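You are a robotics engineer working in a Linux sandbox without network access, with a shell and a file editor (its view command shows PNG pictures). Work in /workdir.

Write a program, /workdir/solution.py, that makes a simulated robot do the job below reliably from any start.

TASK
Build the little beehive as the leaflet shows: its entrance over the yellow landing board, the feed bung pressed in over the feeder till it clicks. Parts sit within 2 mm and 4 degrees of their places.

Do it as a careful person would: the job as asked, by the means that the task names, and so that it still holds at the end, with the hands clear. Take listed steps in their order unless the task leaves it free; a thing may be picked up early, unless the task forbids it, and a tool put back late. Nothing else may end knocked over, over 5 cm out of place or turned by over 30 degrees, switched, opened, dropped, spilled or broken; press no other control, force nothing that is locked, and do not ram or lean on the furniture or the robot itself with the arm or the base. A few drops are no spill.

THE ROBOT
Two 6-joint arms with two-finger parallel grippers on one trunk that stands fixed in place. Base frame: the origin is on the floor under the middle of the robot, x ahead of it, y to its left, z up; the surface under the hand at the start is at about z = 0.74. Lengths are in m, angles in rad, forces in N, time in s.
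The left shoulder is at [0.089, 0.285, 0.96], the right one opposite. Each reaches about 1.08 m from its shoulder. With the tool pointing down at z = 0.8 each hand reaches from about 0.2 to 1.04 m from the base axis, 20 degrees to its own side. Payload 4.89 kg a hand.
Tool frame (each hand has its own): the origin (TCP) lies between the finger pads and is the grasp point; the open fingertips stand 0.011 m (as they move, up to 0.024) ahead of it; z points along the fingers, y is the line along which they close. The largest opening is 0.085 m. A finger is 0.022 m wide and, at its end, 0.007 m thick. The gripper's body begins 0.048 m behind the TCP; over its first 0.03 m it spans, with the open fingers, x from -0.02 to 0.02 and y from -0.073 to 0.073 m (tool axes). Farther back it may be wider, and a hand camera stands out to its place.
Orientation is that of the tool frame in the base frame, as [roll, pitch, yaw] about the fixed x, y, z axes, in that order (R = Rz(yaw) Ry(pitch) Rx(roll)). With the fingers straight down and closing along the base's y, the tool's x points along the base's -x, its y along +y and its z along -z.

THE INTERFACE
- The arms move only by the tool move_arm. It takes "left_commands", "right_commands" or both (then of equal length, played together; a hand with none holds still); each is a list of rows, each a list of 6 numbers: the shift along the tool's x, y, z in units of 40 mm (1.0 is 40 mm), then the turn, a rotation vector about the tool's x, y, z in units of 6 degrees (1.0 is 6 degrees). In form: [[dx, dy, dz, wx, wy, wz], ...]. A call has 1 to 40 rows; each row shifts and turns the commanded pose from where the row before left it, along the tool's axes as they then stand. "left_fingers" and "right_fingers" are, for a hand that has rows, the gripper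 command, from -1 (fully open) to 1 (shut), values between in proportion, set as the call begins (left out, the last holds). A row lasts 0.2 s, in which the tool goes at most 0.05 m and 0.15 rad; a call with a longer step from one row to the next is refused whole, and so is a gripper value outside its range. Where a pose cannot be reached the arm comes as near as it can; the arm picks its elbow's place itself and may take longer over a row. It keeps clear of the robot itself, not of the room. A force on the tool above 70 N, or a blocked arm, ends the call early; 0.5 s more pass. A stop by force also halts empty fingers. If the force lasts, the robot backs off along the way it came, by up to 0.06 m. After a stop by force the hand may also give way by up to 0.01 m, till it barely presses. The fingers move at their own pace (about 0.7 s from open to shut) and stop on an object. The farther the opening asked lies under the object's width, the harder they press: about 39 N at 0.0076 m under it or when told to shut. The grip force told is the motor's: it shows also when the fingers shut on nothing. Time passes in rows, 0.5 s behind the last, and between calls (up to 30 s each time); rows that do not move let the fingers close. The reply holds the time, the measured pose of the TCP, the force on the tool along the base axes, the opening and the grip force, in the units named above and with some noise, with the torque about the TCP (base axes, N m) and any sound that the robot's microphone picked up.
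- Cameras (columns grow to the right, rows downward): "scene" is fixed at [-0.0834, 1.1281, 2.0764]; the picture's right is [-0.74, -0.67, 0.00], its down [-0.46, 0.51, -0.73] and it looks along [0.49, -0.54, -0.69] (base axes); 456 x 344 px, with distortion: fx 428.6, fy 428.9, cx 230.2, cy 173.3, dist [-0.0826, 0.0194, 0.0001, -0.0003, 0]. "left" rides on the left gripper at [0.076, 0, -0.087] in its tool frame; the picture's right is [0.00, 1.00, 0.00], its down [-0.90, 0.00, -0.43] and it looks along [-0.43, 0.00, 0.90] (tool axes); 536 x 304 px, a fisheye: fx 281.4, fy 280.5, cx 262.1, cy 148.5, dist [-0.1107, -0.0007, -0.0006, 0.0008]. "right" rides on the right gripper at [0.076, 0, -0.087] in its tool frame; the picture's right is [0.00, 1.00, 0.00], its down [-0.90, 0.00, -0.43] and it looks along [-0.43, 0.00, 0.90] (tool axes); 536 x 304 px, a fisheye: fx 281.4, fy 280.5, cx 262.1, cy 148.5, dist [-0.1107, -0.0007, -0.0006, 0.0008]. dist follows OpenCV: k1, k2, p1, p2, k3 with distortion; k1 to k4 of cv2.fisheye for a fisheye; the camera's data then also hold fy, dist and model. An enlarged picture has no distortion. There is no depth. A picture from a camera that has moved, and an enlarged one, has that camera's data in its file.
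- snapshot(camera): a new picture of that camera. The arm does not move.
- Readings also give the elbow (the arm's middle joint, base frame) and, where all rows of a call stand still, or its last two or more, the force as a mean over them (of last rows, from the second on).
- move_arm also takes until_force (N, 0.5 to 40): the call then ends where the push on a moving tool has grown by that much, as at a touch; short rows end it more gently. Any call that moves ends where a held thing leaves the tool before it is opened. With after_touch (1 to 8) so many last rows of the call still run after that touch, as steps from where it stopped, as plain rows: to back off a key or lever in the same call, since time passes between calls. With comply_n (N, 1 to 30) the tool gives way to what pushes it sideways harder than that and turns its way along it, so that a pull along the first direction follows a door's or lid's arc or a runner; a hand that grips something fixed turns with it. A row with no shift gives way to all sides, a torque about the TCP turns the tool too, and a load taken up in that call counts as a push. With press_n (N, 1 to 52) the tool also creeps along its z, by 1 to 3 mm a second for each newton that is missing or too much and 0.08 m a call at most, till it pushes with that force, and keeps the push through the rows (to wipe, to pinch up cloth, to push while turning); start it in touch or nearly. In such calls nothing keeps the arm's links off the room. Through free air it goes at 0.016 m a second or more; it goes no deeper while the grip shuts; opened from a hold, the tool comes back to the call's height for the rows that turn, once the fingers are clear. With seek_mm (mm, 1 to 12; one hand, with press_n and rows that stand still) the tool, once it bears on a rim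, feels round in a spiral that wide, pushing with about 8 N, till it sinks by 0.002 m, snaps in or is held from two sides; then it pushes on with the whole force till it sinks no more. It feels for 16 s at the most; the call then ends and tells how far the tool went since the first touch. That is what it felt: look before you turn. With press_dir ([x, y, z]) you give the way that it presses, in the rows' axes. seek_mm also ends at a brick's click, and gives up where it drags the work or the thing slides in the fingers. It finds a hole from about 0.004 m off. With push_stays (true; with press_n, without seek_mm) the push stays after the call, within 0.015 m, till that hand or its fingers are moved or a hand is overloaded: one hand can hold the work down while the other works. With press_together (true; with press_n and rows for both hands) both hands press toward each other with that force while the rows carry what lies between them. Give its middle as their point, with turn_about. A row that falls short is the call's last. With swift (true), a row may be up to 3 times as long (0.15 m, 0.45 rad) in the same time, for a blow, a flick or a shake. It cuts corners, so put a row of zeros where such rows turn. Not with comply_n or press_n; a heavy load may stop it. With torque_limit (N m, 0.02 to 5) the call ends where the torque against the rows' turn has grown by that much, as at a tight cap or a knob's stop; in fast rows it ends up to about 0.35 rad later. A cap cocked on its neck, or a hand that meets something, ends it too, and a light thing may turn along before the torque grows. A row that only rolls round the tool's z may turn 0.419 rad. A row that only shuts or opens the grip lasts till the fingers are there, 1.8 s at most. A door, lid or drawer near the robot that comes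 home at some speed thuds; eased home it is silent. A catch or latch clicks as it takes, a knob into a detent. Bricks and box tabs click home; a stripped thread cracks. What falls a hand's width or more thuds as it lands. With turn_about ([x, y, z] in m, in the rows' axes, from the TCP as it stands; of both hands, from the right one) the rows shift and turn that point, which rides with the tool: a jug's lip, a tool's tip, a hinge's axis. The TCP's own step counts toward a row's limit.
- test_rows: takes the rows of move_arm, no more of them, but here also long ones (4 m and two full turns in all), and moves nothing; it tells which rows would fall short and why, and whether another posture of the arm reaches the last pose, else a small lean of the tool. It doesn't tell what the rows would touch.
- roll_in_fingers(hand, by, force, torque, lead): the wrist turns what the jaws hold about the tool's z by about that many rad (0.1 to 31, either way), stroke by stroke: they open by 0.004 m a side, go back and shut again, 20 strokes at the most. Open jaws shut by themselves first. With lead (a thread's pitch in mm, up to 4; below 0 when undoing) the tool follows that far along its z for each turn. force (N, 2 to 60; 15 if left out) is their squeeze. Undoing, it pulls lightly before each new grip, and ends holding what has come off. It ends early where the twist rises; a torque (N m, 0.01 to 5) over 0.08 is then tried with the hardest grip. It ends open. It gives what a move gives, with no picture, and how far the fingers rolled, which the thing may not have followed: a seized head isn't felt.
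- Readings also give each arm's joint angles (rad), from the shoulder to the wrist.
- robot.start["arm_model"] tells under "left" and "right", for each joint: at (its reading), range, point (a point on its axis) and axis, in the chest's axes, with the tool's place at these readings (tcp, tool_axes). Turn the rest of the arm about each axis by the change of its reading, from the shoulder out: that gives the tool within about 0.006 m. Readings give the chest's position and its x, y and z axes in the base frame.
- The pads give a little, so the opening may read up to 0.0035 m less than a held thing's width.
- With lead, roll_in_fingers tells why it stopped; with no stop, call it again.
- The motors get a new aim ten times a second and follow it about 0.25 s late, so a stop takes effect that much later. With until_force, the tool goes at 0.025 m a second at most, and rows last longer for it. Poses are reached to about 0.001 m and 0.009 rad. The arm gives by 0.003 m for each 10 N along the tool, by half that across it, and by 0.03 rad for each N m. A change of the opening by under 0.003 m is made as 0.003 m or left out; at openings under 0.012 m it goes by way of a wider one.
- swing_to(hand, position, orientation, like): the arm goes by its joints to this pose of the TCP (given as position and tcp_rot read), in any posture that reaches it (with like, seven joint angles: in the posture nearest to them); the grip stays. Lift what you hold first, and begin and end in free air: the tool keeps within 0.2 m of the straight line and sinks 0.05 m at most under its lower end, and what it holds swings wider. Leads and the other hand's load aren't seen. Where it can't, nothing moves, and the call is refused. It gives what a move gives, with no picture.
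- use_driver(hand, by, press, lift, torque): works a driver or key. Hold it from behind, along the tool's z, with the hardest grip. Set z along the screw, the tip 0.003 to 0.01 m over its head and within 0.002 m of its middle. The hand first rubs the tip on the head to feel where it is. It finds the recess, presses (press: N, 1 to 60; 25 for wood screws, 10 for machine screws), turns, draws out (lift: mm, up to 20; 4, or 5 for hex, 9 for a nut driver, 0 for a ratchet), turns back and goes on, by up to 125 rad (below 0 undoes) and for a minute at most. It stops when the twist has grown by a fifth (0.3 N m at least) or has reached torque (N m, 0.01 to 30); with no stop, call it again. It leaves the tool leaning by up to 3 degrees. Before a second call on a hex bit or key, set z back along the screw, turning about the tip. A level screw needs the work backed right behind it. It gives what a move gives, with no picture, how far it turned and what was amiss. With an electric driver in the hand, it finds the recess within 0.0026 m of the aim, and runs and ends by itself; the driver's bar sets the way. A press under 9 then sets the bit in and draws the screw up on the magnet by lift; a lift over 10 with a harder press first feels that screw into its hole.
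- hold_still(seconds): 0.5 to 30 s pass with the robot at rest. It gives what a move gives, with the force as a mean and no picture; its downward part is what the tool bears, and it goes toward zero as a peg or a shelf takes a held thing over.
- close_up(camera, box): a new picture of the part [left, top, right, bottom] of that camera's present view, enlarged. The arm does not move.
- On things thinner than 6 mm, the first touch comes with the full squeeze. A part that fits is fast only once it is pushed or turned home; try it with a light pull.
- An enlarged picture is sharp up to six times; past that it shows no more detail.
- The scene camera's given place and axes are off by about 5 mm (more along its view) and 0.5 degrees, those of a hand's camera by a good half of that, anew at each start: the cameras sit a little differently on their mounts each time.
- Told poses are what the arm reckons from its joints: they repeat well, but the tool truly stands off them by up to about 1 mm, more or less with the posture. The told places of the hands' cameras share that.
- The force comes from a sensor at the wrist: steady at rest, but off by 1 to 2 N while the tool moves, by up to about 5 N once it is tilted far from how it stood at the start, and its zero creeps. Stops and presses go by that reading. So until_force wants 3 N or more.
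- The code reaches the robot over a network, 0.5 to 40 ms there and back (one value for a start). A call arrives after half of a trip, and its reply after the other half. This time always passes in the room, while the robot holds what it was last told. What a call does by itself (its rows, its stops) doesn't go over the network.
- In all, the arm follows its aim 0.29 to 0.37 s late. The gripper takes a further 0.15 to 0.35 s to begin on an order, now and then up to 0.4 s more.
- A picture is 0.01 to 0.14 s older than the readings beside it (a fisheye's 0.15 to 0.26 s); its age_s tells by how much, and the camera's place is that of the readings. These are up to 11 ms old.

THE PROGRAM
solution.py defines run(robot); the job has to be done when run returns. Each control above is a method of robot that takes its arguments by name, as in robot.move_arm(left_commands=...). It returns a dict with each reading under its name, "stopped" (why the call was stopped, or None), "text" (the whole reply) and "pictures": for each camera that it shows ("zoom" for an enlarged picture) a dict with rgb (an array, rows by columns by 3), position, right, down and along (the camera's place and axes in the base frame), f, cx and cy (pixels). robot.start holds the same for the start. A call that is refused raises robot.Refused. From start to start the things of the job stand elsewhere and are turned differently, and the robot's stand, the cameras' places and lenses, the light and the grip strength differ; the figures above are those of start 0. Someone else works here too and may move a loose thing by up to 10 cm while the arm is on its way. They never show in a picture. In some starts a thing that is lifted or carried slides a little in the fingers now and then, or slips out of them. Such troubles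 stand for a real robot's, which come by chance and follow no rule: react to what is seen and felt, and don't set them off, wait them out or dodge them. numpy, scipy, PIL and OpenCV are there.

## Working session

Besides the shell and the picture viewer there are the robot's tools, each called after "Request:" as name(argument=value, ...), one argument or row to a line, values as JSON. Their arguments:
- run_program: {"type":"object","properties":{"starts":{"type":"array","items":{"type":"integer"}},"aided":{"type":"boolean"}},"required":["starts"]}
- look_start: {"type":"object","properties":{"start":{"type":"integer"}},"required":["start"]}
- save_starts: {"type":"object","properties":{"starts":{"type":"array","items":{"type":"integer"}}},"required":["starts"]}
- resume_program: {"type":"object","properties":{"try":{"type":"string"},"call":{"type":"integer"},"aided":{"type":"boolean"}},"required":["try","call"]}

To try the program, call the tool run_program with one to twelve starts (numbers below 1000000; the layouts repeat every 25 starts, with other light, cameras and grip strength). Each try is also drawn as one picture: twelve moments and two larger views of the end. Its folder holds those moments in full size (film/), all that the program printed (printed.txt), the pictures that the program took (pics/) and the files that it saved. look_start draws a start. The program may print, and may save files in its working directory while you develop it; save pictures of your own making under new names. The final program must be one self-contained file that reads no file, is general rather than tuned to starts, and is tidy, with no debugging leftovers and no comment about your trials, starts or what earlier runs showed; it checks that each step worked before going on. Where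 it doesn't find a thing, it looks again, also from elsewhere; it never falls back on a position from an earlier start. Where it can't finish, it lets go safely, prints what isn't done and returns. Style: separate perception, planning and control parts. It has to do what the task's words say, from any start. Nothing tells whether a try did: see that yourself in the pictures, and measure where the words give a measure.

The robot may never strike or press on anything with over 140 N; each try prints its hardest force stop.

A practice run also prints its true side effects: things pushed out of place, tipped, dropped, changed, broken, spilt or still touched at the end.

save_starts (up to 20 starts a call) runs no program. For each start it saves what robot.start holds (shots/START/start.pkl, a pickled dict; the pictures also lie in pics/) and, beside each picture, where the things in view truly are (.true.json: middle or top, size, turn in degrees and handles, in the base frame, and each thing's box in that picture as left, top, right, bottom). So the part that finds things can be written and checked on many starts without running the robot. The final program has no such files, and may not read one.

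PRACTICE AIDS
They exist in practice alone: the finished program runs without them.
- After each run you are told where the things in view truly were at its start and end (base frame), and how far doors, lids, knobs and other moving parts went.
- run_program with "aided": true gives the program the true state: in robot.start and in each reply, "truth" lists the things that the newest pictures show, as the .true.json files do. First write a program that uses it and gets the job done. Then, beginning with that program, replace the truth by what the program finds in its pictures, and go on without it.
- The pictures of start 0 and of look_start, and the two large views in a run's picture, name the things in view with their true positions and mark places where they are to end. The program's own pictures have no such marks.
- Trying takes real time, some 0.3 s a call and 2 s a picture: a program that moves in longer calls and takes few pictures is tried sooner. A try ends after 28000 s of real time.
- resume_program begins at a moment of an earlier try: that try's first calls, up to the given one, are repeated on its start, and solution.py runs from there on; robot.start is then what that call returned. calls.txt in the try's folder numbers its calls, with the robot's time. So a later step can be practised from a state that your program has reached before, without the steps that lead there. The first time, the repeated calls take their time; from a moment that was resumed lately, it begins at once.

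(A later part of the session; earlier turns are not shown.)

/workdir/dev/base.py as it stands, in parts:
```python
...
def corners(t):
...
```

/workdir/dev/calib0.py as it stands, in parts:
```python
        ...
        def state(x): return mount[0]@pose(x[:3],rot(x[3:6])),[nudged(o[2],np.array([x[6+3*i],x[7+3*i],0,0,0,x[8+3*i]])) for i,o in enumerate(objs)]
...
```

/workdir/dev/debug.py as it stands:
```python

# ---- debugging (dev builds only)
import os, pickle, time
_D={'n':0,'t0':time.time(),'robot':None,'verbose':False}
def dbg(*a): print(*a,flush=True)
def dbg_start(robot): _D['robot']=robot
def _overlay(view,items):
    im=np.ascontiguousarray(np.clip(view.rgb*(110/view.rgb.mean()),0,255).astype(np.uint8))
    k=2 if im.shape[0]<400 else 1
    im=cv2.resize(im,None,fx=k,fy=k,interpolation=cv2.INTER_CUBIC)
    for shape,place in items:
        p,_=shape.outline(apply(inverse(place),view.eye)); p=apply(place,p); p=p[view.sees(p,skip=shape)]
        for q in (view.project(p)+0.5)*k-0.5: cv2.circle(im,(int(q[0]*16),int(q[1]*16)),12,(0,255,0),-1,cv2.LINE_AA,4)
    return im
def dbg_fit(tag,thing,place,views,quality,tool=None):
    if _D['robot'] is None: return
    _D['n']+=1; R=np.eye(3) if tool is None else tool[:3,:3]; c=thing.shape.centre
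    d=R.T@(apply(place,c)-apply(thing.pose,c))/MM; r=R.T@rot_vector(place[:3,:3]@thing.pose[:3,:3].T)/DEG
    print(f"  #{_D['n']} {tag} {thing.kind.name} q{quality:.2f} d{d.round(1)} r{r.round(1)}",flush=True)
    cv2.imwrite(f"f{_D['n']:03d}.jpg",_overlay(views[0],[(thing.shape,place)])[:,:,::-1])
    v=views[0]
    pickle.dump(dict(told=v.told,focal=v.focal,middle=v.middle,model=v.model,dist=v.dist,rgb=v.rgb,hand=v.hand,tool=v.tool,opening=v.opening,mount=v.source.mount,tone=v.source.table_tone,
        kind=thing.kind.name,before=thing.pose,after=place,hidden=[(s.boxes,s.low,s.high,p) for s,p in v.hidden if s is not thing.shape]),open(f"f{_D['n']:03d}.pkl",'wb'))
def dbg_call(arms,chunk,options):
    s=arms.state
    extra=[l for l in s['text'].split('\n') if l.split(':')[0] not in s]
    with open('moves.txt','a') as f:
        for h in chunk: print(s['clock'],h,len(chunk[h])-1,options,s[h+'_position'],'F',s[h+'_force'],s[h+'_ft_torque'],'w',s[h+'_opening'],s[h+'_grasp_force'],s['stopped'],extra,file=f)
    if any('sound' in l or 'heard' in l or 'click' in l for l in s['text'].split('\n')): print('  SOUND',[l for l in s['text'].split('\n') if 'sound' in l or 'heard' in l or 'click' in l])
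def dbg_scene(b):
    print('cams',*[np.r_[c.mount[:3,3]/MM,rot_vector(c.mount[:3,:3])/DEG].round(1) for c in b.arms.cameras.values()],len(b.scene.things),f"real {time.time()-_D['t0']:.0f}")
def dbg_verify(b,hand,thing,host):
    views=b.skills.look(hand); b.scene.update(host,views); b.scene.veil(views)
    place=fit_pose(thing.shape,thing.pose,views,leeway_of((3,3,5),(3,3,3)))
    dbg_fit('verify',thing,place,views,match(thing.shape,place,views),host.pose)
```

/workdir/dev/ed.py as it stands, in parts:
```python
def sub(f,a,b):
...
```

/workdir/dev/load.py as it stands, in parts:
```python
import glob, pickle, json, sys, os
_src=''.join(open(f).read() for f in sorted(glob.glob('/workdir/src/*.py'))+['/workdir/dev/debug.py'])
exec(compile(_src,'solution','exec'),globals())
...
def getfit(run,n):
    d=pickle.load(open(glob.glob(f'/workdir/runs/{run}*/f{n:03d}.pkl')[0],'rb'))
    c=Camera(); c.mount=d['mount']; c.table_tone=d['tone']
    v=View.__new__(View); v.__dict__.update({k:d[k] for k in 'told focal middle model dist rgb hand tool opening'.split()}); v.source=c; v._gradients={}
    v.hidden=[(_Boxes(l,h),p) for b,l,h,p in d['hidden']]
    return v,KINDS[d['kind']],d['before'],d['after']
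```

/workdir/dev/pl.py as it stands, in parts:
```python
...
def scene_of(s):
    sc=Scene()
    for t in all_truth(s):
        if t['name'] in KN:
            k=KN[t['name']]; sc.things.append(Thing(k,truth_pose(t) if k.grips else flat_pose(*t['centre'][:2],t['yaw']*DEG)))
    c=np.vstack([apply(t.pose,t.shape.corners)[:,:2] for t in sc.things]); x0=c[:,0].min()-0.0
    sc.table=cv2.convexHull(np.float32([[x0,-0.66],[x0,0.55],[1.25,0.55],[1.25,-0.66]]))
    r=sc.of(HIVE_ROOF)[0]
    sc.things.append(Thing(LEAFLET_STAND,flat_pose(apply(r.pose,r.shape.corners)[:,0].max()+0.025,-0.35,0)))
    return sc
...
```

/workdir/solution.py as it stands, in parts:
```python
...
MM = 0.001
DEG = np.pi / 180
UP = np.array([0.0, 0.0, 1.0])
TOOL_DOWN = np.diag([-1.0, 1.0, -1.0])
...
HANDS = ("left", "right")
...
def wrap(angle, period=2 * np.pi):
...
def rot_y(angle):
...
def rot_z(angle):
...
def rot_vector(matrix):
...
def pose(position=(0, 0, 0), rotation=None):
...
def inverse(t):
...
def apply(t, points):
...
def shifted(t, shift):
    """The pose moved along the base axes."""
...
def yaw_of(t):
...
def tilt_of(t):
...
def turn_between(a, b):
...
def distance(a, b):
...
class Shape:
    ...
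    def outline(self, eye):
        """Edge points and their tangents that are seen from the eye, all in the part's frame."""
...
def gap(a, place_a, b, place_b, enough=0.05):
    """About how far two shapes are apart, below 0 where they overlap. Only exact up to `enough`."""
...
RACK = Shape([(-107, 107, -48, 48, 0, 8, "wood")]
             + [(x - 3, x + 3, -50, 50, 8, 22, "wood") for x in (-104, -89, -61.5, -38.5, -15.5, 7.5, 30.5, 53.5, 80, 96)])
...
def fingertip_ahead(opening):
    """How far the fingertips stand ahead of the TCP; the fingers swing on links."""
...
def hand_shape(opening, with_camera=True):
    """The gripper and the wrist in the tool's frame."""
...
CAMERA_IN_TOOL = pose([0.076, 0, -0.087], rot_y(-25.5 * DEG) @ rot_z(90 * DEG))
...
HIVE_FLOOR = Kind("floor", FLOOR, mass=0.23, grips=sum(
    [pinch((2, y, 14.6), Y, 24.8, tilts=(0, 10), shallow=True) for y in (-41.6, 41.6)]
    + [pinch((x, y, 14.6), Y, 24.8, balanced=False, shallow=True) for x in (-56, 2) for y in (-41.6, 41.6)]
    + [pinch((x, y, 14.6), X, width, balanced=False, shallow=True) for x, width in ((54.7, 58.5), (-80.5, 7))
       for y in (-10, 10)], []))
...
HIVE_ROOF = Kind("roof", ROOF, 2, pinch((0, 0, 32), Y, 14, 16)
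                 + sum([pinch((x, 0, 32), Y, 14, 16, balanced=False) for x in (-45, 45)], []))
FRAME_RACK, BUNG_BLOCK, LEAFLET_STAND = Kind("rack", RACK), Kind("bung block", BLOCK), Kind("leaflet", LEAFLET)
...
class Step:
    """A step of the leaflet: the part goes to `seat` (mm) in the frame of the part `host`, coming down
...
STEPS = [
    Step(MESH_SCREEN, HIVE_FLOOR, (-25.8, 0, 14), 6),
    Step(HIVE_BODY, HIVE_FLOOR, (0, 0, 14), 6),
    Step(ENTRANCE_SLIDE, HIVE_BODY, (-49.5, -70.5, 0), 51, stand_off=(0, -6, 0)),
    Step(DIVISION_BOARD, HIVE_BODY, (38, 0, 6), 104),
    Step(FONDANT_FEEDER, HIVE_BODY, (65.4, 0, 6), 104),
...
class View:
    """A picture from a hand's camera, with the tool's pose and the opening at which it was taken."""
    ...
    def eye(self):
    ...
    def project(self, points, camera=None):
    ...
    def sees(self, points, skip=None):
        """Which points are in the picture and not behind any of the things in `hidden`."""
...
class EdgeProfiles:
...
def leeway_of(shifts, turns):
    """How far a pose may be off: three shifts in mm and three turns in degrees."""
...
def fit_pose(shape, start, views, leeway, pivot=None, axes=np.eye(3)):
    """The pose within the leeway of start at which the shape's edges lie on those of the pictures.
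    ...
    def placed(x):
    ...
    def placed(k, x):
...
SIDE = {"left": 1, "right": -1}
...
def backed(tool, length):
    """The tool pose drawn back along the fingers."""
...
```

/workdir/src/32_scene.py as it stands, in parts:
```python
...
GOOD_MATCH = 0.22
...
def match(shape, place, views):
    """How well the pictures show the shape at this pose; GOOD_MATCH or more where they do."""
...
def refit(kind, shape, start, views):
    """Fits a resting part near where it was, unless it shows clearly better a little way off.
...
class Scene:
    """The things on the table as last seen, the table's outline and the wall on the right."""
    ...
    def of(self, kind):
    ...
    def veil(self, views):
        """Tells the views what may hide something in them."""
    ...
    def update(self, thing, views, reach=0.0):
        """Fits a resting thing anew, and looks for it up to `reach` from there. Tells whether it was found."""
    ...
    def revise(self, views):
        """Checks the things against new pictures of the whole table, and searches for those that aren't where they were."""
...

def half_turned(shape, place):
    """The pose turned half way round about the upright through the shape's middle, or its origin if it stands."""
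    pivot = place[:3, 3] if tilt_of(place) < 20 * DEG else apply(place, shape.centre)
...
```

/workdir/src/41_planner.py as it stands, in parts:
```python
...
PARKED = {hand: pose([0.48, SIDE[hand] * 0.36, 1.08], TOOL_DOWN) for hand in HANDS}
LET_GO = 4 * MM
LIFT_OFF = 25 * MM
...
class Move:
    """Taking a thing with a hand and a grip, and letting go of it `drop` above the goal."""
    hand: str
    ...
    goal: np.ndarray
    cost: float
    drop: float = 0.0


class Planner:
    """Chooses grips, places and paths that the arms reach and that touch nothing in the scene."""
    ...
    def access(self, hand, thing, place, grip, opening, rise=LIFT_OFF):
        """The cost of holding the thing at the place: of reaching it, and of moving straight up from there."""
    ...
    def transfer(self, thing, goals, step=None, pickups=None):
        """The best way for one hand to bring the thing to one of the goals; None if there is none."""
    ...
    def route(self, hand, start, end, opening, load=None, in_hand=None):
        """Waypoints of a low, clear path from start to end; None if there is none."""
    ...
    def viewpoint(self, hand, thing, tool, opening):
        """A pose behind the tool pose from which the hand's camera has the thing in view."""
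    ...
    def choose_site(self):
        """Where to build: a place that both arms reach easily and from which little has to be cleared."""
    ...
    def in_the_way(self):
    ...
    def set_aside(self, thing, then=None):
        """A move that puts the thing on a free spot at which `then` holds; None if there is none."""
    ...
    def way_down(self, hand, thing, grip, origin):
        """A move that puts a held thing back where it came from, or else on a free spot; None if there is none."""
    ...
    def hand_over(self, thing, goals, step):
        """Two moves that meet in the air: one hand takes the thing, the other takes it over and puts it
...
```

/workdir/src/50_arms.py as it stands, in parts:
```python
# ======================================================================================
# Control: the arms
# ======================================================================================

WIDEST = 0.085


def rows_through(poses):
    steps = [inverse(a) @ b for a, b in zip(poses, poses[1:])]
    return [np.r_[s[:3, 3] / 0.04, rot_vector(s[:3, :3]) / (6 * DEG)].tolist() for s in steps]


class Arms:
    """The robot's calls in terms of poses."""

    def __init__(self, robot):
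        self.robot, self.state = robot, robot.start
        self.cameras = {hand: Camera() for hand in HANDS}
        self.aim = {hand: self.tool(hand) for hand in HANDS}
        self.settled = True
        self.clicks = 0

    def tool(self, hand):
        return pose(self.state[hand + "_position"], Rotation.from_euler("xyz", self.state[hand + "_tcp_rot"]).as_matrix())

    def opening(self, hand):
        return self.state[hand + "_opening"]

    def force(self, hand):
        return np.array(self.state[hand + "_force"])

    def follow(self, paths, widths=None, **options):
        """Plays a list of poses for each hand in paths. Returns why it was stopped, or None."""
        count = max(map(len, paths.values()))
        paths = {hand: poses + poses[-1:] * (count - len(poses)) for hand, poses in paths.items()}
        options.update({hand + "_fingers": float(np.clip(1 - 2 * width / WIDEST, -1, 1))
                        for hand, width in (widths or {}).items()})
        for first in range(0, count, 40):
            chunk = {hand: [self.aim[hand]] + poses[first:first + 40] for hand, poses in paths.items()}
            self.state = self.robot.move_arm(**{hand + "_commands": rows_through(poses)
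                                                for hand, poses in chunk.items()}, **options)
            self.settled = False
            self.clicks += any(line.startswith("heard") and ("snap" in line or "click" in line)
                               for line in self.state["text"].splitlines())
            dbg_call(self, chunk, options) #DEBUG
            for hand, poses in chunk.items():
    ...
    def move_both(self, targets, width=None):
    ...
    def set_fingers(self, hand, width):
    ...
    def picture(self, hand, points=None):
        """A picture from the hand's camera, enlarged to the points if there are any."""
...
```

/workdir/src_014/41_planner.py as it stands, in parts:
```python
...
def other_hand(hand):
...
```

```bash
cd /workdir/dev; python3 - <<'E'
from ed import *
sub('50_arms.py','''            self.clicks += any(line.startswith("heard") and ("snap" in line or "click" in line)
                               for line in self.state["text"].splitlines())
''','''            self.clicks += any(sound in str(self.state.get("heard")) for sound in ("snap", "click"))
''')
open('/workdir/src/51_skills.py','w').write('''# ======================================================================================
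# Control: looking, taking and putting
# ======================================================================================

IN_HAND = leeway_of((4, 1.5, 3), (1.2, 4, 1.2))
FIRM_IN_HAND = leeway_of((2, 1, 0.05), (1.2, 1, 1.2))
SLIPPED_IN_HAND = leeway_of((14, 2, 10), (2, 18, 2))
HOVER = 10 * MM
SEARCH_OFFSETS = MM * np.array([(0, 0), (0, 0), (1.1, 0), (-1.1, 0), (0, 1.1), (0, -1.1), (1.4, 1.4), (-1.4, -1.4),
                                (1.4, -1.4), (-1.4, 1.4), (2.4, 0), (-2.4, 0), (0, 2.4), (0, -2.4)])


class Mishap(Exception):
    """Something went wrong that a new look and a new try may mend. `lost` is a thing to look for then."""

    def __init__(self, text, lost=None):
        super().__init__(text)
        self.lost = lost


@dataclasses.dataclass
class Hold:
    """A thing in a hand: its pose in the tool's frame, the opening it gave, and where it came from.
    `bias` leads from the pose that a single picture suggests to the true one."""
    thing: Thing
    grip: Grip
    in_hand: np.ndarray
    opening: float
    origin: np.ndarray
    bias: np.ndarray = dataclasses.field(default_factory=lambda: np.eye(4))


def looking_at(target, length, heading, tilt):
    """The tool pose at which the hand's camera looks at the target from that far, tilted from straight down."""
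    axes = rot_z(heading) @ rot_y(-tilt) @ TOOL_DOWN @ rot_z(90 * DEG)
    return pose(np.asarray(target) - length * axes[:, 2], axes) @ inverse(CAMERA_IN_TOOL)


def survey_stations(number):
    """Poses of both hands from which they see the whole table, some of them turned, as calibrating needs.
    Each number gives somewhat different ones."""
    ahead, aside, lower = np.array([(0, 0, 0), (0.04, 0.05, 0.04), (-0.04, -0.04, 0.03)])[number % 3]
    stations = [{hand: pose([x + ahead, y + aside, 1.08 - lower], rot_y(-tilt * DEG) @ TOOL_DOWN) for hand, y in zip(HANDS, ys)}
                for x, tilt, *ys in ((0.65, 0, 0.44, -0.12), (0.65, 0, 0.14, -0.36), (0.85, 6, 0.14, -0.38), (0.85, 6, 0.44, -0.12))]
    return stations + [{hand: looking_at([0.76 + ahead, SIDE[hand] * 0.25 + aside, 0.8], 0.3, heading * DEG, 15 * DEG)
                        for hand in HANDS} for heading in (85, -85)]


class Skills:
    """Single actions, each of which checks its own outcome and raises Mishap where that is wrong."""

    def __init__(self, arms, scene, planner):
        self.arms, self.scene, self.planner = arms, scene, planner
        self.holds = {}
        self.surveys = itertools.count()

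    # ---- moving about

    def move(self, hand, *targets, **options):
        """Moves on straight lines and keeps track of what the hand holds."""
        stopped = self.arms.move(hand, *targets, **options)
        hold = self.holds.get(hand)
        if hold:
            hold.thing.pose = self.arms.tool(hand) @ hold.in_hand
            if self.arms.opening(hand) < hold.opening - min(0.6 * hold.opening, 4 * MM):
                del self.holds[hand]
                raise Mishap(f"the {hold.thing.kind.name} slipped out of the fingers", hold.thing)
        return stopped

    def travel(self, hand, tool, width=None):
        """Goes to the tool pose on a clear path."""
        hold = self.holds.get(hand)
        opening = max(self.arms.opening(hand), width or 0)
        way = self.planner.route(hand, self.arms.aim[hand], tool, opening, hold and hold.thing, hold and hold.in_hand)
        if way is None:
            raise Mishap(f"there is no clear path for the {hand} hand")
        stopped = self.move(hand, *way, step=0.025 if hold else 0.04, width=width)
        if stopped or distance(self.arms.tool(hand), tool) > 6 * MM:
            raise Mishap(f"the {hand} hand fell short ({stopped})")

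    def park(self, hand):
        if distance(self.arms.aim[hand], PARKED[hand]) > 0.01:
            self.travel(hand, PARKED[hand])

    def steered(self, hand, tool):
        """The pose to command so that the tool, which stands a little off its command, gets to this one."""
        return tool @ inverse(self.arms.tool(hand)) @ self.arms.aim[hand]

    # ---- looking

    def look(self, hand, points=None):
        return self.scene.veil([self.arms.picture(hand, points)])

    def survey(self):
        """Pictures of the whole table. Both hands have to be empty and high up."""
        views = []
        for station in survey_stations(next(self.surveys)):
            self.arms.move_both(station, WIDEST)
            views += [self.arms.picture(hand) for hand in HANDS]
        self.arms.move_both(PARKED)
        return views

    def look_over(self, hand, thing, tool, opening):
        """Measures a resting thing from behind the tool pose."""
        self.park(other_hand(hand))
        self.travel(hand, self.planner.viewpoint(hand, thing, tool, opening), opening)
        if not self.scene.update(thing, self.look(hand), 0 if thing.built else 0.12):
            raise Mishap(f"the {thing.kind.name} is not where it was", thing)

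    def fit_held(self, hand, start, views, leeway):
        tool = self.arms.tool(hand)
        pads = apply(tool, [0, 0, fingertip_ahead(self.holds[hand].grip.width) - 6 * MM])
        return fit_pose(self.holds[hand].thing.shape, start, views, leeway, pads, tool[:3, :3])

    def sight_grasped(self, hand):
        """Measures the thing just gripped, which still stands where it stood. Tells whether it is there."""
        hold, thing = self.holds[hand], self.holds[hand].thing
        views = self.look(hand, apply(thing.pose, thing.shape.corners * 1.2))
        tool = self.arms.tool(hand)
        if tilt_of(thing.pose) > 2 * DEG:
            return self.sight_held(hand, views)
        quality, place = refit(thing.kind, thing.shape, tool @ hold.in_hand, views)
        dbg_fit('grasped', thing, place, views, quality, tool) #DEBUG
        hold.in_hand, thing.pose = inverse(tool) @ place, place
        hold.bias = hold.in_hand @ inverse(self.fit_held(hand, place, views, IN_HAND)) @ tool
        dbg('    bias', (apply(hold.bias, [0, 0, 0.02]) / MM - [0, 0, 20]).round(1), (rot_vector(hold.bias[:3, :3]) / DEG).round(1)) #DEBUG
        return quality > 0.6 * GOOD_MATCH

    def sight_held(self, hand, views):
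        """Measures how the held thing sits in the fingers now. Tells whether it was seen there."""
        hold, tool = self.holds[hand], self.arms.tool(hand)
        shape, expected = hold.thing.shape, tool @ inverse(hold.bias) @ hold.in_hand
        fits = [self.fit_held(hand, expected, views, leeway) for leeway in (IN_HAND, SLIPPED_IN_HAND)]
        near, far = (match(shape, place, views) for place in fits)
        place = self.fit_held(hand, fits[1], views, IN_HAND) if far > 1.1 * near else fits[0]
        slid = (inverse(tool) @ place @ inverse(expected) @ tool)[2, 3]
        if abs(slid) < 1.3 * MM and turn_between(place, expected) < 2 * DEG:
            place = self.fit_held(hand, expected, views, FIRM_IN_HAND)
        place = tool @ hold.bias @ inverse(tool) @ place
        dbg_fit('held %.2f/%.2f slid %.1f' % (near, far, slid / MM), hold.thing, place, views, max(near, far), tool) #DEBUG
        if max(near, far) > 0.5 * GOOD_MATCH:
            hold.in_hand, hold.thing.pose = inverse(tool) @ place, place
        return max(near, far) > 0.5 * GOOD_MATCH

    def inspect(self, hand, thing):
        """Checks that a thing just built in still shows at its seat now that the fingers are off it."""
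        views = self.look(hand)
        quality, place = refit(thing.kind, thing.shape, thing.pose, views)
        dbg_fit('inspect', thing, place, views, quality, self.scene.of(HIVE_FLOOR)[0].pose) #DEBUG
        if quality < 0.5 * GOOD_MATCH:
            raise Mishap(f"the {thing.kind.name} doesn't show at its seat", thing)

    # ---- taking and letting go

    def take(self, thing, move):
        """Looks at the thing from close by and takes it."""
        hand, grip, expected = move.hand, move.grip, thing.pose
        self.look_over(hand, thing, thing.pose @ grip.tool, grip.opening)
        if (distance(thing.pose, expected) > 15 * MM or turn_between(thing.pose, expected) > 12 * DEG
                or self.planner.access(hand, thing, thing.pose, grip, grip.opening, 0) == np.inf):
            raise Mishap(f"the {thing.kind.name} has moved")
        self.grasp(hand, thing, grip)
        if not self.sight_grasped(hand):
            self.let_go(hand, grip.opening)
            raise Mishap(f"the {thing.kind.name} doesn't sit in the fingers as it should", thing)

    def grasp(self, hand, thing, grip):
        tool = thing.pose @ grip.tool
        self.move(hand, backed(tool, 0.045))
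        if self.move(hand, backed(tool, -2 * MM * grip.shallow), step=0.004, until_force=4 if grip.shallow else 6):
            short = (inverse(self.arms.tool(hand)) @ tool)[2, 3]
            self.move(hand, backed(self.arms.tool(hand), 0.6 * MM if short < 2.5 * MM else 0.06))
            if short >= 2.5 * MM:
                raise Mishap(f"the fingers met something on their way to the {thing.kind.name}")
        elif grip.shallow:
            self.move(hand, tool)
        opening = self.arms.set_fingers(hand, 0)
        if not max(grip.width - 4.5 * MM, 1.5 * MM) < opening < grip.width + 2.5 * MM:
            self.let_go(hand, grip.opening)
            raise Mishap(f"the fingers missed the {thing.kind.name}")
        in_hand = inverse(self.arms.tool(hand)) @ thing.pose
        centred = shifted(in_hand, [0, inverse(grip.tool)[1, 3] - in_hand[1, 3], 0])
        self.holds[hand] = Hold(thing, grip, centred, opening, thing.pose)

    def let_go(self, hand, width):
        self.holds.pop(hand, None)
        self.arms.set_fingers(hand, max(width, 13 * MM))
        self.move(hand, backed(self.arms.aim[hand], 0.03), step=0.01)
        self.move(hand, backed(self.arms.aim[hand], 0.05))

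    def lift(self, hand):
        hold = self.holds[hand]
        if self.move(hand, shifted(self.arms.aim[hand], LIFT_OFF * UP), step=0.004, until_force=15):
            self.lower(hand, hold.origin, 3)
            self.let_go(hand, hold.grip.opening)
            raise Mishap(f"the {hold.thing.kind.name} is stuck", hold.thing)

    def drag(self, hand, goal):
        hold = self.holds[hand]
        way = (goal - hold.thing.pose)[:3, 3] + 0.7 * MM * UP
        self.move(hand, shifted(self.arms.aim[hand], way), step=0.005, until_force=15)
        self.let_go(hand, hold.grip.opening)
        hold.thing.pose[2, 3] = goal[2, 3]

    def pass_over(self, first, second):
        """Hands the held thing over to the other hand."""
        giver, taker, hold = first.hand, second.hand, self.holds[first.hand]
        thing = hold.thing
        self.travel(giver, self.tool_for(giver, first.goal))
        self.sight_held(giver, self.look(giver, apply(thing.pose, thing.shape.corners * 1.3)))
        self.travel(taker, backed(thing.pose @ second.grip.tool, 0.07), second.grip.opening)
        views = self.look(taker, apply(thing.pose, thing.shape.corners * 1.3))
        views[0].hidden.append((hand_shape(hold.opening), self.arms.tool(giver)))
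        place = fit_pose(thing.shape, thing.pose, views, leeway_of((5, 5, 2), (3, 3, 3)), axes=self.arms.tool(taker)[:3, :3])
        dbg_fit('taker', thing, place, views, match(thing.shape, place, views)) #DEBUG
        if match(thing.shape, place, views) > 0.5 * GOOD_MATCH:
            thing.pose = place
        self.grasp(taker, thing, second.grip)
        self.let_go(giver, first.grip.opening + 8 * MM)
        self.park(giver)

    # ---- putting

    def tool_for(self, hand, place):
        return place @ inverse(self.holds[hand].in_hand)

    def lower(self, hand, goal, force, beyond=5 * MM):
        """Lowers the held thing straight down until it bears with that force. Returns how far over the goal it is then."""
        thing = self.holds[hand].thing

        def over():
            return (apply(thing.pose, thing.shape.centre) - apply(goal, thing.shape.centre))[2]

        weight = 10 * thing.kind.mass
        self.move(hand, shifted(self.arms.aim[hand], -(over() + beyond) * UP), step=0.003, until_force=force + weight)
        return over()

    def set_down(self, hand, goal):
        """Stands the held thing on the table and lets go."""
        hold = self.holds[hand]
        self.travel(hand, self.tool_for(hand, shifted(goal, LIFT_OFF * UP)))
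        self.sight_held(hand, self.look(hand))
        self.move(hand, self.steered(hand, self.tool_for(hand, shifted(goal, 0.8 * LIFT_OFF * UP))), step=0.01)
        self.lower(hand, goal, 3, 8 * MM)
        self.let_go(hand, hold.grip.opening)
        hold.thing.pose = goal

    def put_back(self, hand):
        """Makes the hand free: what it holds goes back to the rack or onto the table."""
        hold, rack = self.holds[hand], self.scene.of(FRAME_RACK)[0]
        self.park(other_hand(hand))
        if gap(RACK, rack.pose, hold.thing.shape, hold.origin) < MM:
            with contextlib.suppress(Mishap):
                step = Step(hold.thing.kind, FRAME_RACK, (), 14, covers=True)
                hold.thing.pose = self.fit_in(Move(hand, hold.grip, hold.origin), step, rack)
                return self.let_go(hand, hold.grip.opening)
        if hand in self.holds:
            move = self.planner.way_down(hand, hold.thing, hold.grip, hold.origin)
            if move is None:
                raise Mishap(f"there is no place to put the {hold.thing.kind.name} down")
            self.set_down(hand, move.goal)
        hold.thing.lost = True

    def line_up(self, hand, place, heights):
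        """Brings the held thing over the place, through these heights, so that its foot is exactly over it."""
        self.move(hand, self.steered(hand, self.tool_for(hand, shifted(place, heights[0] * UP))), step=0.01)
        for height in heights[1:]:
            off = (shifted(place, height * UP) - self.holds[hand].thing.pose)[:3, 3]
            self.move(hand, shifted(self.arms.aim[hand], off), step=0.004)

    def sight_over_seat(self, hand, step, host, goal):
        """Measures the held thing and its host in one picture, so that the camera's errors cancel."""
        thing = self.holds[hand].thing
        around = [apply(place, thing.shape.corners * 1.2) for place in (thing.pose, goal)]
        views = self.look(hand, np.vstack(around + [apply(host.pose, host.shape.corners * 0.5)]))
        if not self.sight_held(hand, views):
            raise Mishap(f"the {thing.kind.name} doesn't sit in the fingers as it should")
        if not step.covers and not self.scene.update(host, views):
            raise Mishap(f"the {host.kind.name} is not where it was", host)

    def fit_in(self, move, step, host):
        """Brings the held thing over its seat in the host and lowers it in. Returns the seat's pose."""
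        hand, depth = move.hand, step.depth * MM
        seat = inverse(host.pose) @ move.goal
        hover = (depth + HOVER) * UP + host.pose[:3, :3] @ np.multiply(step.stand_off, MM)
        seated = 0.75 * depth if step.clicks else np.clip(depth / 10, 2 * MM, 4 * MM)
        self.travel(hand, self.tool_for(hand, shifted(move.goal, hover + 8 * MM * UP)))
        for offset in SEARCH_OFFSETS:
            self.move(hand, self.tool_for(hand, shifted(host.pose @ seat, hover)), step=0.01)
            self.sight_over_seat(hand, step, host, host.pose @ seat)
            goal = host.pose @ seat
            self.line_up(hand, shifted(goal, host.pose[:3, :2] @ offset), depth + np.array([7, 4.5, 2.5]) * MM)
            release, beyond = shifted(goal, move.drop * UP), 0 if move.drop else 5 * MM
            over = self.lower(hand, release, 5, beyond)
            if seated < over < depth - move.drop - 4 * MM:
                over = self.lower(hand, release, 10, beyond)
            dbg(f'  lowered: over {over / MM:.1f} of {step.depth}, off {((inverse(goal) @ self.holds[hand].thing.pose)[:2, 3] / MM).round(1)} F {self.arms.force(hand)}') #DEBUG
            if -3.5 * MM < over < seated:
                return goal
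            self.move(hand, shifted(self.arms.aim[hand], (depth - over - move.drop + 5 * MM) * UP), step=0.005)
            if over < 0:
                raise Mishap(f"the {step.kind.name} meets nothing at its seat", host)
        raise Mishap(f"the {step.kind.name} doesn't go in", host)

    def press_home(self, hand, thing, turn, force):
        """Presses on the middle of the thing with shut fingers. Returns how far it stands proud of its seat then."""
        top = apply(thing.pose, [0, 0, thing.shape.corners[-1, 2]])
        tool = pose(top - turn[:, 2] * fingertip_ahead(0), turn)
        self.park(other_hand(hand))
        self.travel(hand, shifted(tool, 0.03 * UP), 0)
        self.move(hand, shifted(tool, -0.022 * UP), step=0.002, until_force=force)
        proud = (self.arms.tool(hand) - tool)[2, 3]
        dbg(f'  pressed to {proud / MM:.1f}', self.arms.clicks) #DEBUG
        self.move(hand, shifted(tool, 0.02 * UP), backed(shifted(tool, 0.02 * UP), 0.06))
        return proud


''')
open('/workdir/src/60_job.py','w').write('''# ======================================================================================
# Control: the job
# ======================================================================================

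TRIES = 12
EASY_MOVE = 4.0


class Builder:
    """Works through the leaflet. After a mishap it makes the hands free, looks again and plans anew."""

    def __init__(self, robot):
        self.arms, self.scene = Arms(robot), Scene()
        self.planner = Planner(self.scene)
        self.skills = Skills(self.arms, self.scene, self.planner)
        self.placed = {}
        self.clicks_before = 0

    def build(self):
        """Does the whole job, or as much of it as can be done."""
        jobs = [("finding the parts", self.take_stock), ("placing the floor", self.place_floor)]
        jobs += [(f"fitting the {step.kind.name}", functools.partial(self.do_step, step)) for step in STEPS]
        try:
            while jobs:
                self.persist(jobs[0][1])
                del jobs[0]
        except (Mishap, self.arms.robot.Refused) as trouble:
            print(f"Giving up, as {trouble}. Not done:", ", ".join(name for name, _ in jobs))
        else:
            print("The hive is built.")
        self.withdraw()

    def persist(self, action):
        """Calls the action until it tells that it is done."""
        mishaps = []
        for _ in range(TRIES):
            try:
                self.recover(doubtful=len(mishaps) > 1 and str(mishaps[-1]) == str(mishaps[-2]))
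                if action():
                    return
            except Mishap as mishap:
                print("Trying again, as", mishap)
                dbg('MISHAP', mishap, self.arms.state['clock']) #DEBUG
                mishaps.append(mishap)
                if mishap.lost:
                    mishap.lost.lost = True
        raise mishaps[-1] if mishaps else Mishap("too many moves were needed")

    def recover(self, doubtful):
        """Frees the hands and, if something is lost or the scene is in doubt, looks at everything anew."""
        for hand in list(self.skills.holds):
            self.skills.put_back(hand)
        if self.scene.things and (doubtful or any(thing.lost and thing.kind.grips for thing in self.scene.things)):
            for hand in HANDS:
                self.skills.park(hand)
            self.scene.revise(self.skills.survey())
        for thing in self.scene.things:
            if thing.lost and thing.kind.grips:
                raise Mishap(f"the {thing.kind.name} is not to be seen")

    def withdraw(self):
        """Lets go of what is still held, as gently as can be, and takes the hands out of the way."""
        for hand in HANDS:
            with contextlib.suppress(Mishap, self.arms.robot.Refused):
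                if hand in self.skills.holds:
                    self.skills.move(hand, shifted(self.arms.aim[hand], -0.4 * UP), step=0.005, until_force=6)
                    self.skills.let_go(hand, self.skills.holds[hand].grip.opening)
            with contextlib.suppress(Mishap, self.arms.robot.Refused):
                self.skills.park(hand)

    def take_stock(self):
        if not self.scene.take_stock(self.skills.survey()):
            raise Mishap("the rack with the frames is not to be seen")
        dbg_scene(self) #DEBUG
        return True

    def shift(self, thing, move):
        if move is None:
            raise Mishap(f"there is no way to move the {thing.kind.name}")
        dbg(f'shift {thing.kind.name} {move.hand} to {move.goal[:2, 3].round(3)} cost {move.cost:.1f}') #DEBUG
        self.skills.take(thing, move)
        self.skills.lift(move.hand)
        self.skills.set_down(move.hand, move.goal)

    def pull_nearer(self, thing):
        """Drags a far thing into easy reach. Tells whether there was a way."""
        move = self.planner.drag(thing) if any(not grip.balanced for grip in thing.kind.grips) else None
        if move:
            dbg(f'drag {thing.kind.name} {move.hand} to {move.goal[:2, 3].round(3)} cost {move.cost:.1f}') #DEBUG
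            self.skills.take(thing, move)
            self.skills.drag(move.hand, move.goal)
        return bool(move)

    def place_floor(self):
        """Clears a site that both arms reach and stands the floor there. Each call makes one move."""
        floor, planner = self.scene.of(HIVE_FLOOR)[0], self.planner
        pickups = planner.pickups(floor)
        if (not pickups or pickups[0][0] > 0.75 * EASY_MOVE) and self.pull_nearer(floor):
            return False
        if planner.site is None:
            planner.site = planner.choose_site()
            if planner.site is None:
                raise Mishap("there is no room to build")
            dbg('site', planner.site[:2, 3].round(3), round(yaw_of(planner.site) / DEG)) #DEBUG
        blockers = planner.in_the_way()
        for thing in blockers:
            move = planner.set_aside(thing)
            if move:
                self.shift(thing, move)
                return False
        if blockers:
            planner.immovable, planner.site = planner.immovable + blockers, None
            return False
        if distance(floor.pose, planner.site) > 5 * MM or turn_between(floor.pose, planner.site) > 5 * DEG:
            self.shift(floor, planner.transfer(floor, [planner.site]))
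        floor.built = True
        return True

    def do_step(self, step):
        """Builds the step's part in, or makes one move that this needs. Tells whether the step is done."""
        if step not in self.placed or not self.placed[step][0].built:
            thing = next(thing for thing in self.scene.of(step.kind) if thing.loose)
            moves = self.prepare(thing, step)
            if not moves:
                return False
            self.build_in(thing, step, *moves)
        return not step.clicks or self.click_home(*self.placed[step])

    def prepare(self, thing, step):
        """The moves that take the thing and that put it in. None if it had to be moved to a better place first."""
        goals = step.goals(self.scene.of(step.host)[0].pose)
        move = self.planner.transfer(thing, goals, step)
        if (not move or move.cost > EASY_MOVE) and self.pull_nearer(thing):
            return None
        moves = (move, move) if move else self.planner.hand_over(thing, goals, step)
        if not moves:
            self.shift(thing, self.planner.set_aside(thing, lambda: self.planner.transfer(thing, goals, step)))
        return moves

    def build_in(self, thing, step, taking, putting):
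        host, hand = self.scene.of(step.host)[0], putting.hand
        dbg(f'STEP {thing.kind.name} {hand} tilt {180 - tilt_of(putting.goal @ putting.grip.tool) / DEG:.0f} cost {putting.cost:.1f} t={self.arms.state["clock"]}') #DEBUG
        seat = inverse(host.pose) @ putting.goal
        if step.covers:
            self.skills.look_over(hand, host, putting.goal @ putting.grip.tool, WIDEST)
        self.skills.take(thing, taking)
        self.skills.lift(taking.hand)
        if taking is not putting:
            self.skills.pass_over(taking, putting)
        self.clicks_before = self.arms.clicks
        goal = self.skills.fit_in(dataclasses.replace(putting, goal=host.pose @ seat), step, host)
        self.skills.let_go(hand, putting.grip.width + LET_GO)
        thing.pose, thing.built = goal, True
        self.placed[step] = thing, putting
        self.skills.inspect(hand, thing)

    def click_home(self, thing, move):
        """Presses the thing until it has clicked and is down in its seat."""
        turn = (thing.pose @ move.grip.tool)[:3, :3]
        for force in (34, 40):
            proud = self.skills.press_home(move.hand, thing, turn, force)
            if self.arms.clicks > self.clicks_before and abs(proud) < 2.5 * MM:
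                return True
        if abs(proud) > 1.5 * MM:
            raise Mishap(f"the {thing.kind.name} doesn't click home", thing)
        return True


def run(robot):
    robot = dbg_start(robot) #DEBUG
    Builder(robot).build()
''')
sub('41_planner.py','    cost: float\n    drop','    cost: float = 0.0\n    drop')
open('/workdir/dev/debug.py','w').write('''
# ---- debugging (dev builds only)
import os, pickle, time
_D={'n':0,'t0':time.time(),'robot':None,'truth':[],'seen':{}}
def dbg(*a):
    if _D['robot'] is None: return print(*a,flush=True)
    with open('log.txt','a') as f: print(*a,file=f)
class _Proxy:
    def __init__(s,r): s._r=r; s.start=r.start; s.Refused=r.Refused
    def __getattr__(s,n):
        def call(**k):
            o=getattr(s._r,n)(**k)
            if o.get('truth') and n in ('snapshot','close_up'):
                t=o['truth']; _D['truth']=t['things'] if isinstance(t,dict) and 'things' in t else t
            if o.get('heard'): dbg('  SOUND',repr(o['heard']),o.get('clock'))
            return o
        return call
def dbg_start(robot):
    _D['robot']=robot; return _Proxy(robot)
def _overlay(view,items):
    im=np.ascontiguousarray(np.clip(view.rgb*(110/view.rgb.mean()),0,255).astype(np.uint8))
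    k=2 if im.shape[0]<400 else 1
    im=cv2.resize(im,None,fx=k,fy=k,interpolation=cv2.INTER_CUBIC)
    for shape,place in items:
        p,_=shape.outline(apply(inverse(place),view.eye)); p=apply(place,p); p=p[view.sees(p,skip=shape)]
        for q in (view.project(p)+0.5)*k-0.5: cv2.circle(im,(int(q[0]*16),int(q[1]*16)),12,(0,255,0),-1,cv2.LINE_AA,4)
    return im
_NAMES={'floor':'hive floor','body':'hive body','feeder':'fondant feeder','roof':'hive roof','rack':'frame rack'}
def _true_error(thing,place,R):
    try:
        ts=[t for t in _D['truth'] if t['name']==_NAMES.get(thing.kind.name,thing.kind.name)]
        if not ts: return ''
        c=apply(place,thing.shape.centre); t=min(ts,key=lambda t:np.linalg.norm(t['centre']-c))
        return f" | err{(R.T@(c-t['centre'])/MM).round(1)} yaw {wrap(yaw_of(place)-t['yaw']*DEG,2*np.pi/thing.kind.turns)/DEG:.1f} tilt {t.get('tilt')}"
    except Exception as e: return repr(e)
def dbg_fit(tag,thing,place,views,quality,tool=None):
    if _D['robot'] is None: return
    _D['n']+=1; R=np.eye(3) if tool is None else tool[:3,:3]; c=thing.shape.centre
    d=R.T@(apply(place,c)-apply(thing.pose,c))/MM; r=R.T@rot_vector(place[:3,:3]@thing.pose[:3,:3].T)/DEG
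    dbg(f"  #{_D['n']} {tag} {thing.kind.name} q{quality:.2f} d{d.round(1)} r{r.round(1)}"+_true_error(thing,place,R))
    cv2.imwrite(f"f{_D['n']:03d}.jpg",_overlay(views[0],[(thing.shape,place)])[:,:,::-1])
    v=views[0]
    pickle.dump(dict(told=v.told,focal=v.focal,middle=v.middle,model=v.model,dist=v.dist,jpg=cv2.imencode('.png',v.rgb)[1],hand=v.hand,tool=v.tool,opening=v.opening,mount=v.source.mount,tone=v.source.table_tone,truth=_D['truth'],
        kind=thing.kind.name,before=thing.pose,after=place,hidden=[(s.boxes,s.low,s.high,p) for s,p in v.hidden if s is not thing.shape]),open(f"f{_D['n']:03d}.pkl",'wb'))
def dbg_call(arms,chunk,options):
    s=arms.state
    with open('moves.txt','a') as f:
        for h in chunk: print(s['clock'],h,len(chunk[h])-1,options,s[h+'_position'],'F',s[h+'_force'],s[h+'_ft_torque'],'w',s[h+'_opening'],s[h+'_grasp_force'],(s['stopped'] or '')[:110],s.get('heard') or '',file=f)
def dbg_scene(b):
    dbg('cams',*[np.r_[c.mount[:3,3]/MM,rot_vector(c.mount[:3,:3])/DEG].round(1) for c in b.arms.cameras.values()],len(b.scene.things),f"wall {b.scene.wall_y:.2f} real {time.time()-_D['t0']:.0f}")
_survey=Skills.survey
def _saving_survey(self):
    vs=_survey(self); _D['s']=_D.get('s',0)+1
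    pickle.dump(dict(views=[{k:getattr(v,k) for k in 'focal middle model dist rgb hand tool opening'.split()} for v in vs],
        cams={h:(c.mount,c.table_tone) for h,c in self.arms.cameras.items()},things=[(t.kind.name,t.pose,t.built,t.lost) for t in self.scene.things],table=self.scene.table,site=self.planner.site),open(f"survey{_D['s']}.pkl",'wb'))
    return vs
Skills.survey=_saving_survey
''')
s=open('load.py').read().replace("v=View.__new__(View); v.__dict__.update({k:d[k] for k in 'told focal middle model dist rgb hand tool opening'.split()})","if 'jpg' in d: d['rgb']=cv2.imdecode(d['jpg'],1)\n    v=View.__new__(View); v.truth=d.get('truth'); v.__dict__.update({k:d[k] for k in 'told focal middle model dist rgb hand tool opening'.split()})")
open('load.py','w').write(s)
s=open('pl.py').read().replace("    r=sc.of(HIVE_ROOF)[0]","    sc.wall_y=min(c[:,1].min()-0.2,-0.55)\n    r=sc.of(HIVE_ROOF)[0]")
open('pl.py','w').write(s)
E
sed -i 's/^def half_turned/def half_turned/' ../src/32_scene.py; cd ..; ./build.sh; python3 -m pyflakes solution.py 2>&1 | head; cd dev; (timeout 560 python3 pl.py 0 1 2 3 4 5 6 7 8 9 10 11 12 > /tmp/p1.txt 2>&1 &) ; timeout 560 python3 pl.py 13 14 15 16 17 18 19 20 21 22 23 24 > /tmp/p2.txt 2>&1; sleep 10; cat /tmp/p1.txt /tmp/p2.txt
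```

```text
python3.13: No module named pyflakes
0 | 23s | site [0.72 0.08] -90 | aside fee l0:0.0[0.85 0.28] | flo l10:2.0 | mes r0:0.8 | bod l0:0.4 | over l17:2.0 | ent r50:0.6 | div l0:0.0 | fee l0:0.3 | wax l0:2.0d3 | wax l0:1.4 | wax l0:2.7d10 | cro l0:0.0 | fee r0:1.2 | cel l0:1.6 | roo r0:0.1
1 | 15s | site [0.74 0.06] 90 | NOASIDE mesh screen | aside fee r0:0.0[ 0.85 -0.45] | flo l0:0.6 | bod l0:0.9 | over l17:3.6 | ent r45:2.6 | div l0:0.0 | fee r10:0.8 | wax l0:2.0d3 | wax l0:1.4 | wax l0:2.7d10 | cro r0:1.0 | fee r15:1.7 | cel r0:1.2 | roo r15:0.7
2 | 18s | site [0.78 0.  ] -75 | aside fee r0:0.0[ 0.85 -0.55] | flo l0:1.3 | mes l0:0.6 | bod l15:1.2 | over l17:1.9 | ent r50:0.5 | div r15:0.5 | fee r0:0.6 | wax l0:2.2d3 | wax l0:1.4 | wax l0:2.8d10 | cro r0:0.1 | fee r0:1.2 | cel r0:1.5 | roo r0:0.7
3 | 20s | site [ 0.74 -0.04] 0 | aside mes r0:0.0[ 0.87 -0.45] | aside fee l0:0.0[0.87 0.35] | flo l0:0.3 | mes r0:0.5 | bod l15:3.1 | over l2:3.0 | ent r42:0.7 | div l0:0.7 | fee l10:0.4 | wax l0:2.3d3 | wax l0:1.7 | wax l0:3.0d10 | cro r0:0.3 | fee r0:1.2 | cel r0:1.2 | roo r0:0.3
4 | 21s | site [0.68 0.1 ] 90 | aside mes l30:2.0[0.92 0.5 ] | aside fee r10:0.3[ 0.82 -0.4 ] | flo l0:0.1 | mes l0:0.8 | bod l0:0.3 | over l5:5.0 | ent r45:1.8 | div l0:0.0 | fee r10:0.9 | wax l0:2.0d3 | wax l0:1.4 | wax l0:2.7d10 | cro l0:0.7 | fee r0:1.5 | cel l0:1.2 | roo r0:0.0
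5 | 16s | site [0.68 0.04] 90 | aside fee l0:0.0[0.85 0.4 ] | flo r0:0.1 | mes l0:0.5 | bod l0:0.5 | over l13:3.6 | ent r35:1.1 | div l0:0.0 | fee l0:0.4 | wax l0:2.0d3 | wax l0:1.4 | wax l0:2.7d10 | cro r0:0.9 | fee r0:1.2 | cel r0:1.2 | roo r0:0.1 | bung block
6 | 24s | dragfloor r30:3.6 120 | site [0.78 0.  ] 0 | aside mes r0:0.0[ 0.85 -0.55] | aside fee r10:0.9[ 0.72 -0.57] | flo l10:1.8 | mes r0:0.6 | bod l0:0.8 | over l17:1.9 | ent r50:0.5 | div l15:0.9 | fee r10:1.1 | wax l0:2.4d3 | wax l0:1.7 | wax l0:3.0d10 | cro r0:0.5 | fee r15:1.6 | cel r0:1.2 | roo r15:1.1
7 | 16s | site [ 0.74 -0.02] -150 | aside mes r15:0.6[ 0.67 -0.55] | flo r0:1.6 | mes r15:1.5 | bod l15:0.8 | over l17:1.8 | ent r50:0.5 | div l0:0.3 | fee l0:0.5 | wax l0:2.3d3 | wax l0:1.7 | wax l0:3.1d10 | cro r0:0.2 | fee r0:1.1 | cel r0:1.2 | roo r0:0.2
8 | 35s | site [0.76 0.  ] 0 | NOASIDE mesh screen | aside fee l0:0.0[0.82 0.45] | flo l0:0.7 | bod l0:0.5 | over l17:1.8 | ent r50:0.4 | div l0:0.6 | fee l10:0.4 | wax l0:2.3d3 | wax l0:1.7 | wax l0:3.0d10 | cro r0:0.3 | fee r15:1.6 | cel r0:1.6 | roo r0:0.5
9 | 22s | site [ 0.76 -0.02] -165 | aside mes r15:0.7[ 0.8  -0.55] | flo l0:1.0 | mes r15:1.5 | bod l15:0.7 | over l17:3.5 | ent r45:2.5 | div l0:0.2 | fee l0:0.3 | wax l0:2.2d3 | wax l0:1.7 | wax l15:3.3d10 | cro r0:0.3 | fee r0:1.2 | cel r0:1.6 | roo r0:0.3
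10 | 16s | site [0.72 0.08] 90 | aside mes r0:1.0 NOROUTE[ 0.7  -0.45] | aside fee r0:0.4[ 0.87 -0.42] | flo l10:2.7 | mes r15:1.2 | bod l0:0.2 | over l17:3.5 | ent r45:2.5 | div l0:0.0 | fee r10:0.9 | wax l0:2.0d3 | wax l0:1.4 | wax l0:2.7d10 | cro r0:0.9 | fee r15:1.7 | cel r0:1.2 | roo r15:1.2
11 | 15s | site [0.76 0.06] 90 | aside mes r0:0.8[ 0.85 -0.42] | flo l10:2.7 | mes r0:0.6 | bod l0:0.6 | over l17:4.5 | ent r45:3.5 NOROUTE | div l0:0.0 | fee l0:0.6 | wax l0:2.0d3 | wax l0:1.4 | wax l0:2.7d10 | cro l0:0.7 | fee r15:1.8 | cel r0:1.2 | roo r15:0.9
13 | 14s | site [0.72 0.  ] 0 | aside mes r0:0.0[ 0.85 -0.47] | flo r10:1.2 | mes r0:0.7 | bod l0:1.5 | over l17:1.8 | ent r50:0.5 | div l0:0.3 | fee l10:2.1 | wax l0:2.3d3 | wax l0:1.7 | wax l0:3.0d10 | cro r0:0.3 | fee r0:1.2 | cel r0:1.4 | roo r0:0.3
14 | 16s | site [ 0.76 -0.02] 180 | aside mes l0:0.0[0.7 0.2] | flo l10:1.6 | mes l0:0.8 | bod l15:1.9 | over l2:4.4 | ent r38:3.2 NOROUTE | div l0:0.3 | fee l0:0.6 | wax l0:2.3d3 | wax l0:1.9 | wax l15:3.6d10 | cro r0:0.3 | fee r0:1.2 | cel r0:1.5 | roo r15:1.8
15 | 23s | site [0.74 0.04] 0 | aside fee l0:0.0[0.67 0.45] | flo r0:1.0 | mes l0:0.7 | bod l15:1.0 | over l40:2.0 | ent r50:0.3 | div l0:0.3 | fee l0:0.3 | wax l0:2.3d3 | wax l0:1.6 | wax l0:3.0d10 | cro r0:0.3 | fee r15:1.6 | cel r0:1.2 | roo r0:0.3
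16 | 18s | site [0.78 0.  ] -60 | aside fee l0:0.0[0.77 0.45] | flo l0:0.3 | mes l0:0.6 | bod l0:0.9 | over l17:2.0 | ent r50:0.7 | div r0:0.1 | fee l10:0.9 | wax l0:2.2d3 | wax l0:1.5 | wax l0:2.8d10 | cro r0:0.2 | fee r0:1.2 | cel r0:1.3 | roo r0:0.3
17 | 20s | site [0.7  0.04] -90 | aside fee l0:0.0[0.75 0.48] | flo r0:0.0 | mes l0:0.5 | drag(4.1) l30:2.3 120 | bod l15:0.8 | over l17:1.8 | ent r50:0.4 | div l0:0.1 | fee l0:0.5 | wax l0:2.1d3 | wax l0:1.5 | wax l0:2.8d10 | cro r0:0.0 | fee r0:1.2 | cel r0:1.2 | roo r0:0.0
18 | 26s | site [0.76 0.  ] 0 | aside mes r0:0.0[ 0.87 -0.42] | aside fee l0:0.0[0.85 0.43] | flo l10:1.4 | mes r0:0.8 | bod l15:1.8 | over l5:2.3 | ent r50:0.7 | div l0:0.6 | fee l10:0.3 | wax l0:2.3d3 | wax l0:1.7 | wax l0:3.0d10 | cro r0:0.3 | fee r15:1.6 | cel r0:1.2 | roo r15:1.1
19 | 26s | site [0.76 0.  ] 0 | aside mes r0:0.0[ 0.87 -0.5 ] | aside fee l0:0.0[0.7  0.43] | flo r0:0.9 | mes r0:0.8 | drag(None) l30:2.3 140 | bod l15:2.3 | over l17:2.2 | ent r50:0.7 | div l0:0.6 | fee l10:0.4 | wax l0:2.3d3 | wax l0:1.7 | wax l0:3.0d10 | cro r0:0.3 | fee r15:1.6 | cel r0:1.3 | roo r15:0.5
20 | 20s | site [ 0.7  -0.04] 0 | aside mes l0:0.0[0.64 0.5 ] | flo r10:1.6 | mes l0:0.5 | bod l0:0.3 | over l2:3.4 | ent r42:0.5 | div l0:0.3 | fee r0:0.6 | wax l0:2.3d3 | wax l0:1.7 | wax l0:3.0d10 | cro r0:0.3 | fee r0:1.1 | cel r0:1.2 | roo r0:0.4
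21 | 22s | site [ 0.68 -0.1 ] 0 | aside cro r15:0.9[ 0.7  -0.42] | flo l0:0.4 | mes l0:0.7 | bod l0:0.0 | over l17:2.0 | ent r50:0.6 | div l0:0.4 | fee l10:0.6 | wax l0:2.3d3 | wax l0:1.7 | wax l0:3.0d10 | cro r15:0.6 | fee r0:1.2 | cel l0:1.2 | roo r0:0.3
22 | 18s | dragfloor r15:1.6 80 | site [0.74 0.02] 0 | aside fee l0:0.0[0.77 0.45] | flo l0:0.4 | mes r0:0.8 | bod l0:0.5 | over l2:4.3 | ent r42:0.4 | div l0:0.3 | fee l10:0.4 | wax l0:2.3d3 | wax l0:1.7 | wax l0:3.0d10 | cro r0:0.3 | fee r15:1.6 | cel r0:1.2 | roo r15:2.3 | bung block
23 | 15s | site [0.74 0.08] 90 | aside mes r15:2.3[ 0.75 -0.45] | aside fee r0:2.3[ 0.9  -0.42] | flo l10:2.1 | mes r15:1.6 | bod l0:0.8 | over l17:4.1 | ent r45:3.2 NOROUTE | div l0:0.0 | fee r10:1.3 | wax l0:2.0d3 | wax l0:1.4 | wax l0:2.7d10 | cro l0:1.1 | fee r15:2.1 | cel r0:1.2 | roo r30:3.5
24 | 24s | dragfloor l15:1.5 60 | site [0.78 0.  ] -90 | aside mes r0:0.0[ 0.72 -0.55] | aside fee l0:0.0[0.85 0.45] | aside fee r0:0.0[ 0.87 -0.45] | flo r0:0.2 | mes r0:0.5 | bod l15:1.2 | over l17:2.1 | ent r50:0.5 | div l0:0.5 | fee l10:0.7 | wax l0:2.1d3 | wax l0:1.4 | wax l0:2.7d10 | cro r0:0.0 | fee r0:1.2 | cel r15:1.7 | roo r0:1.1
```

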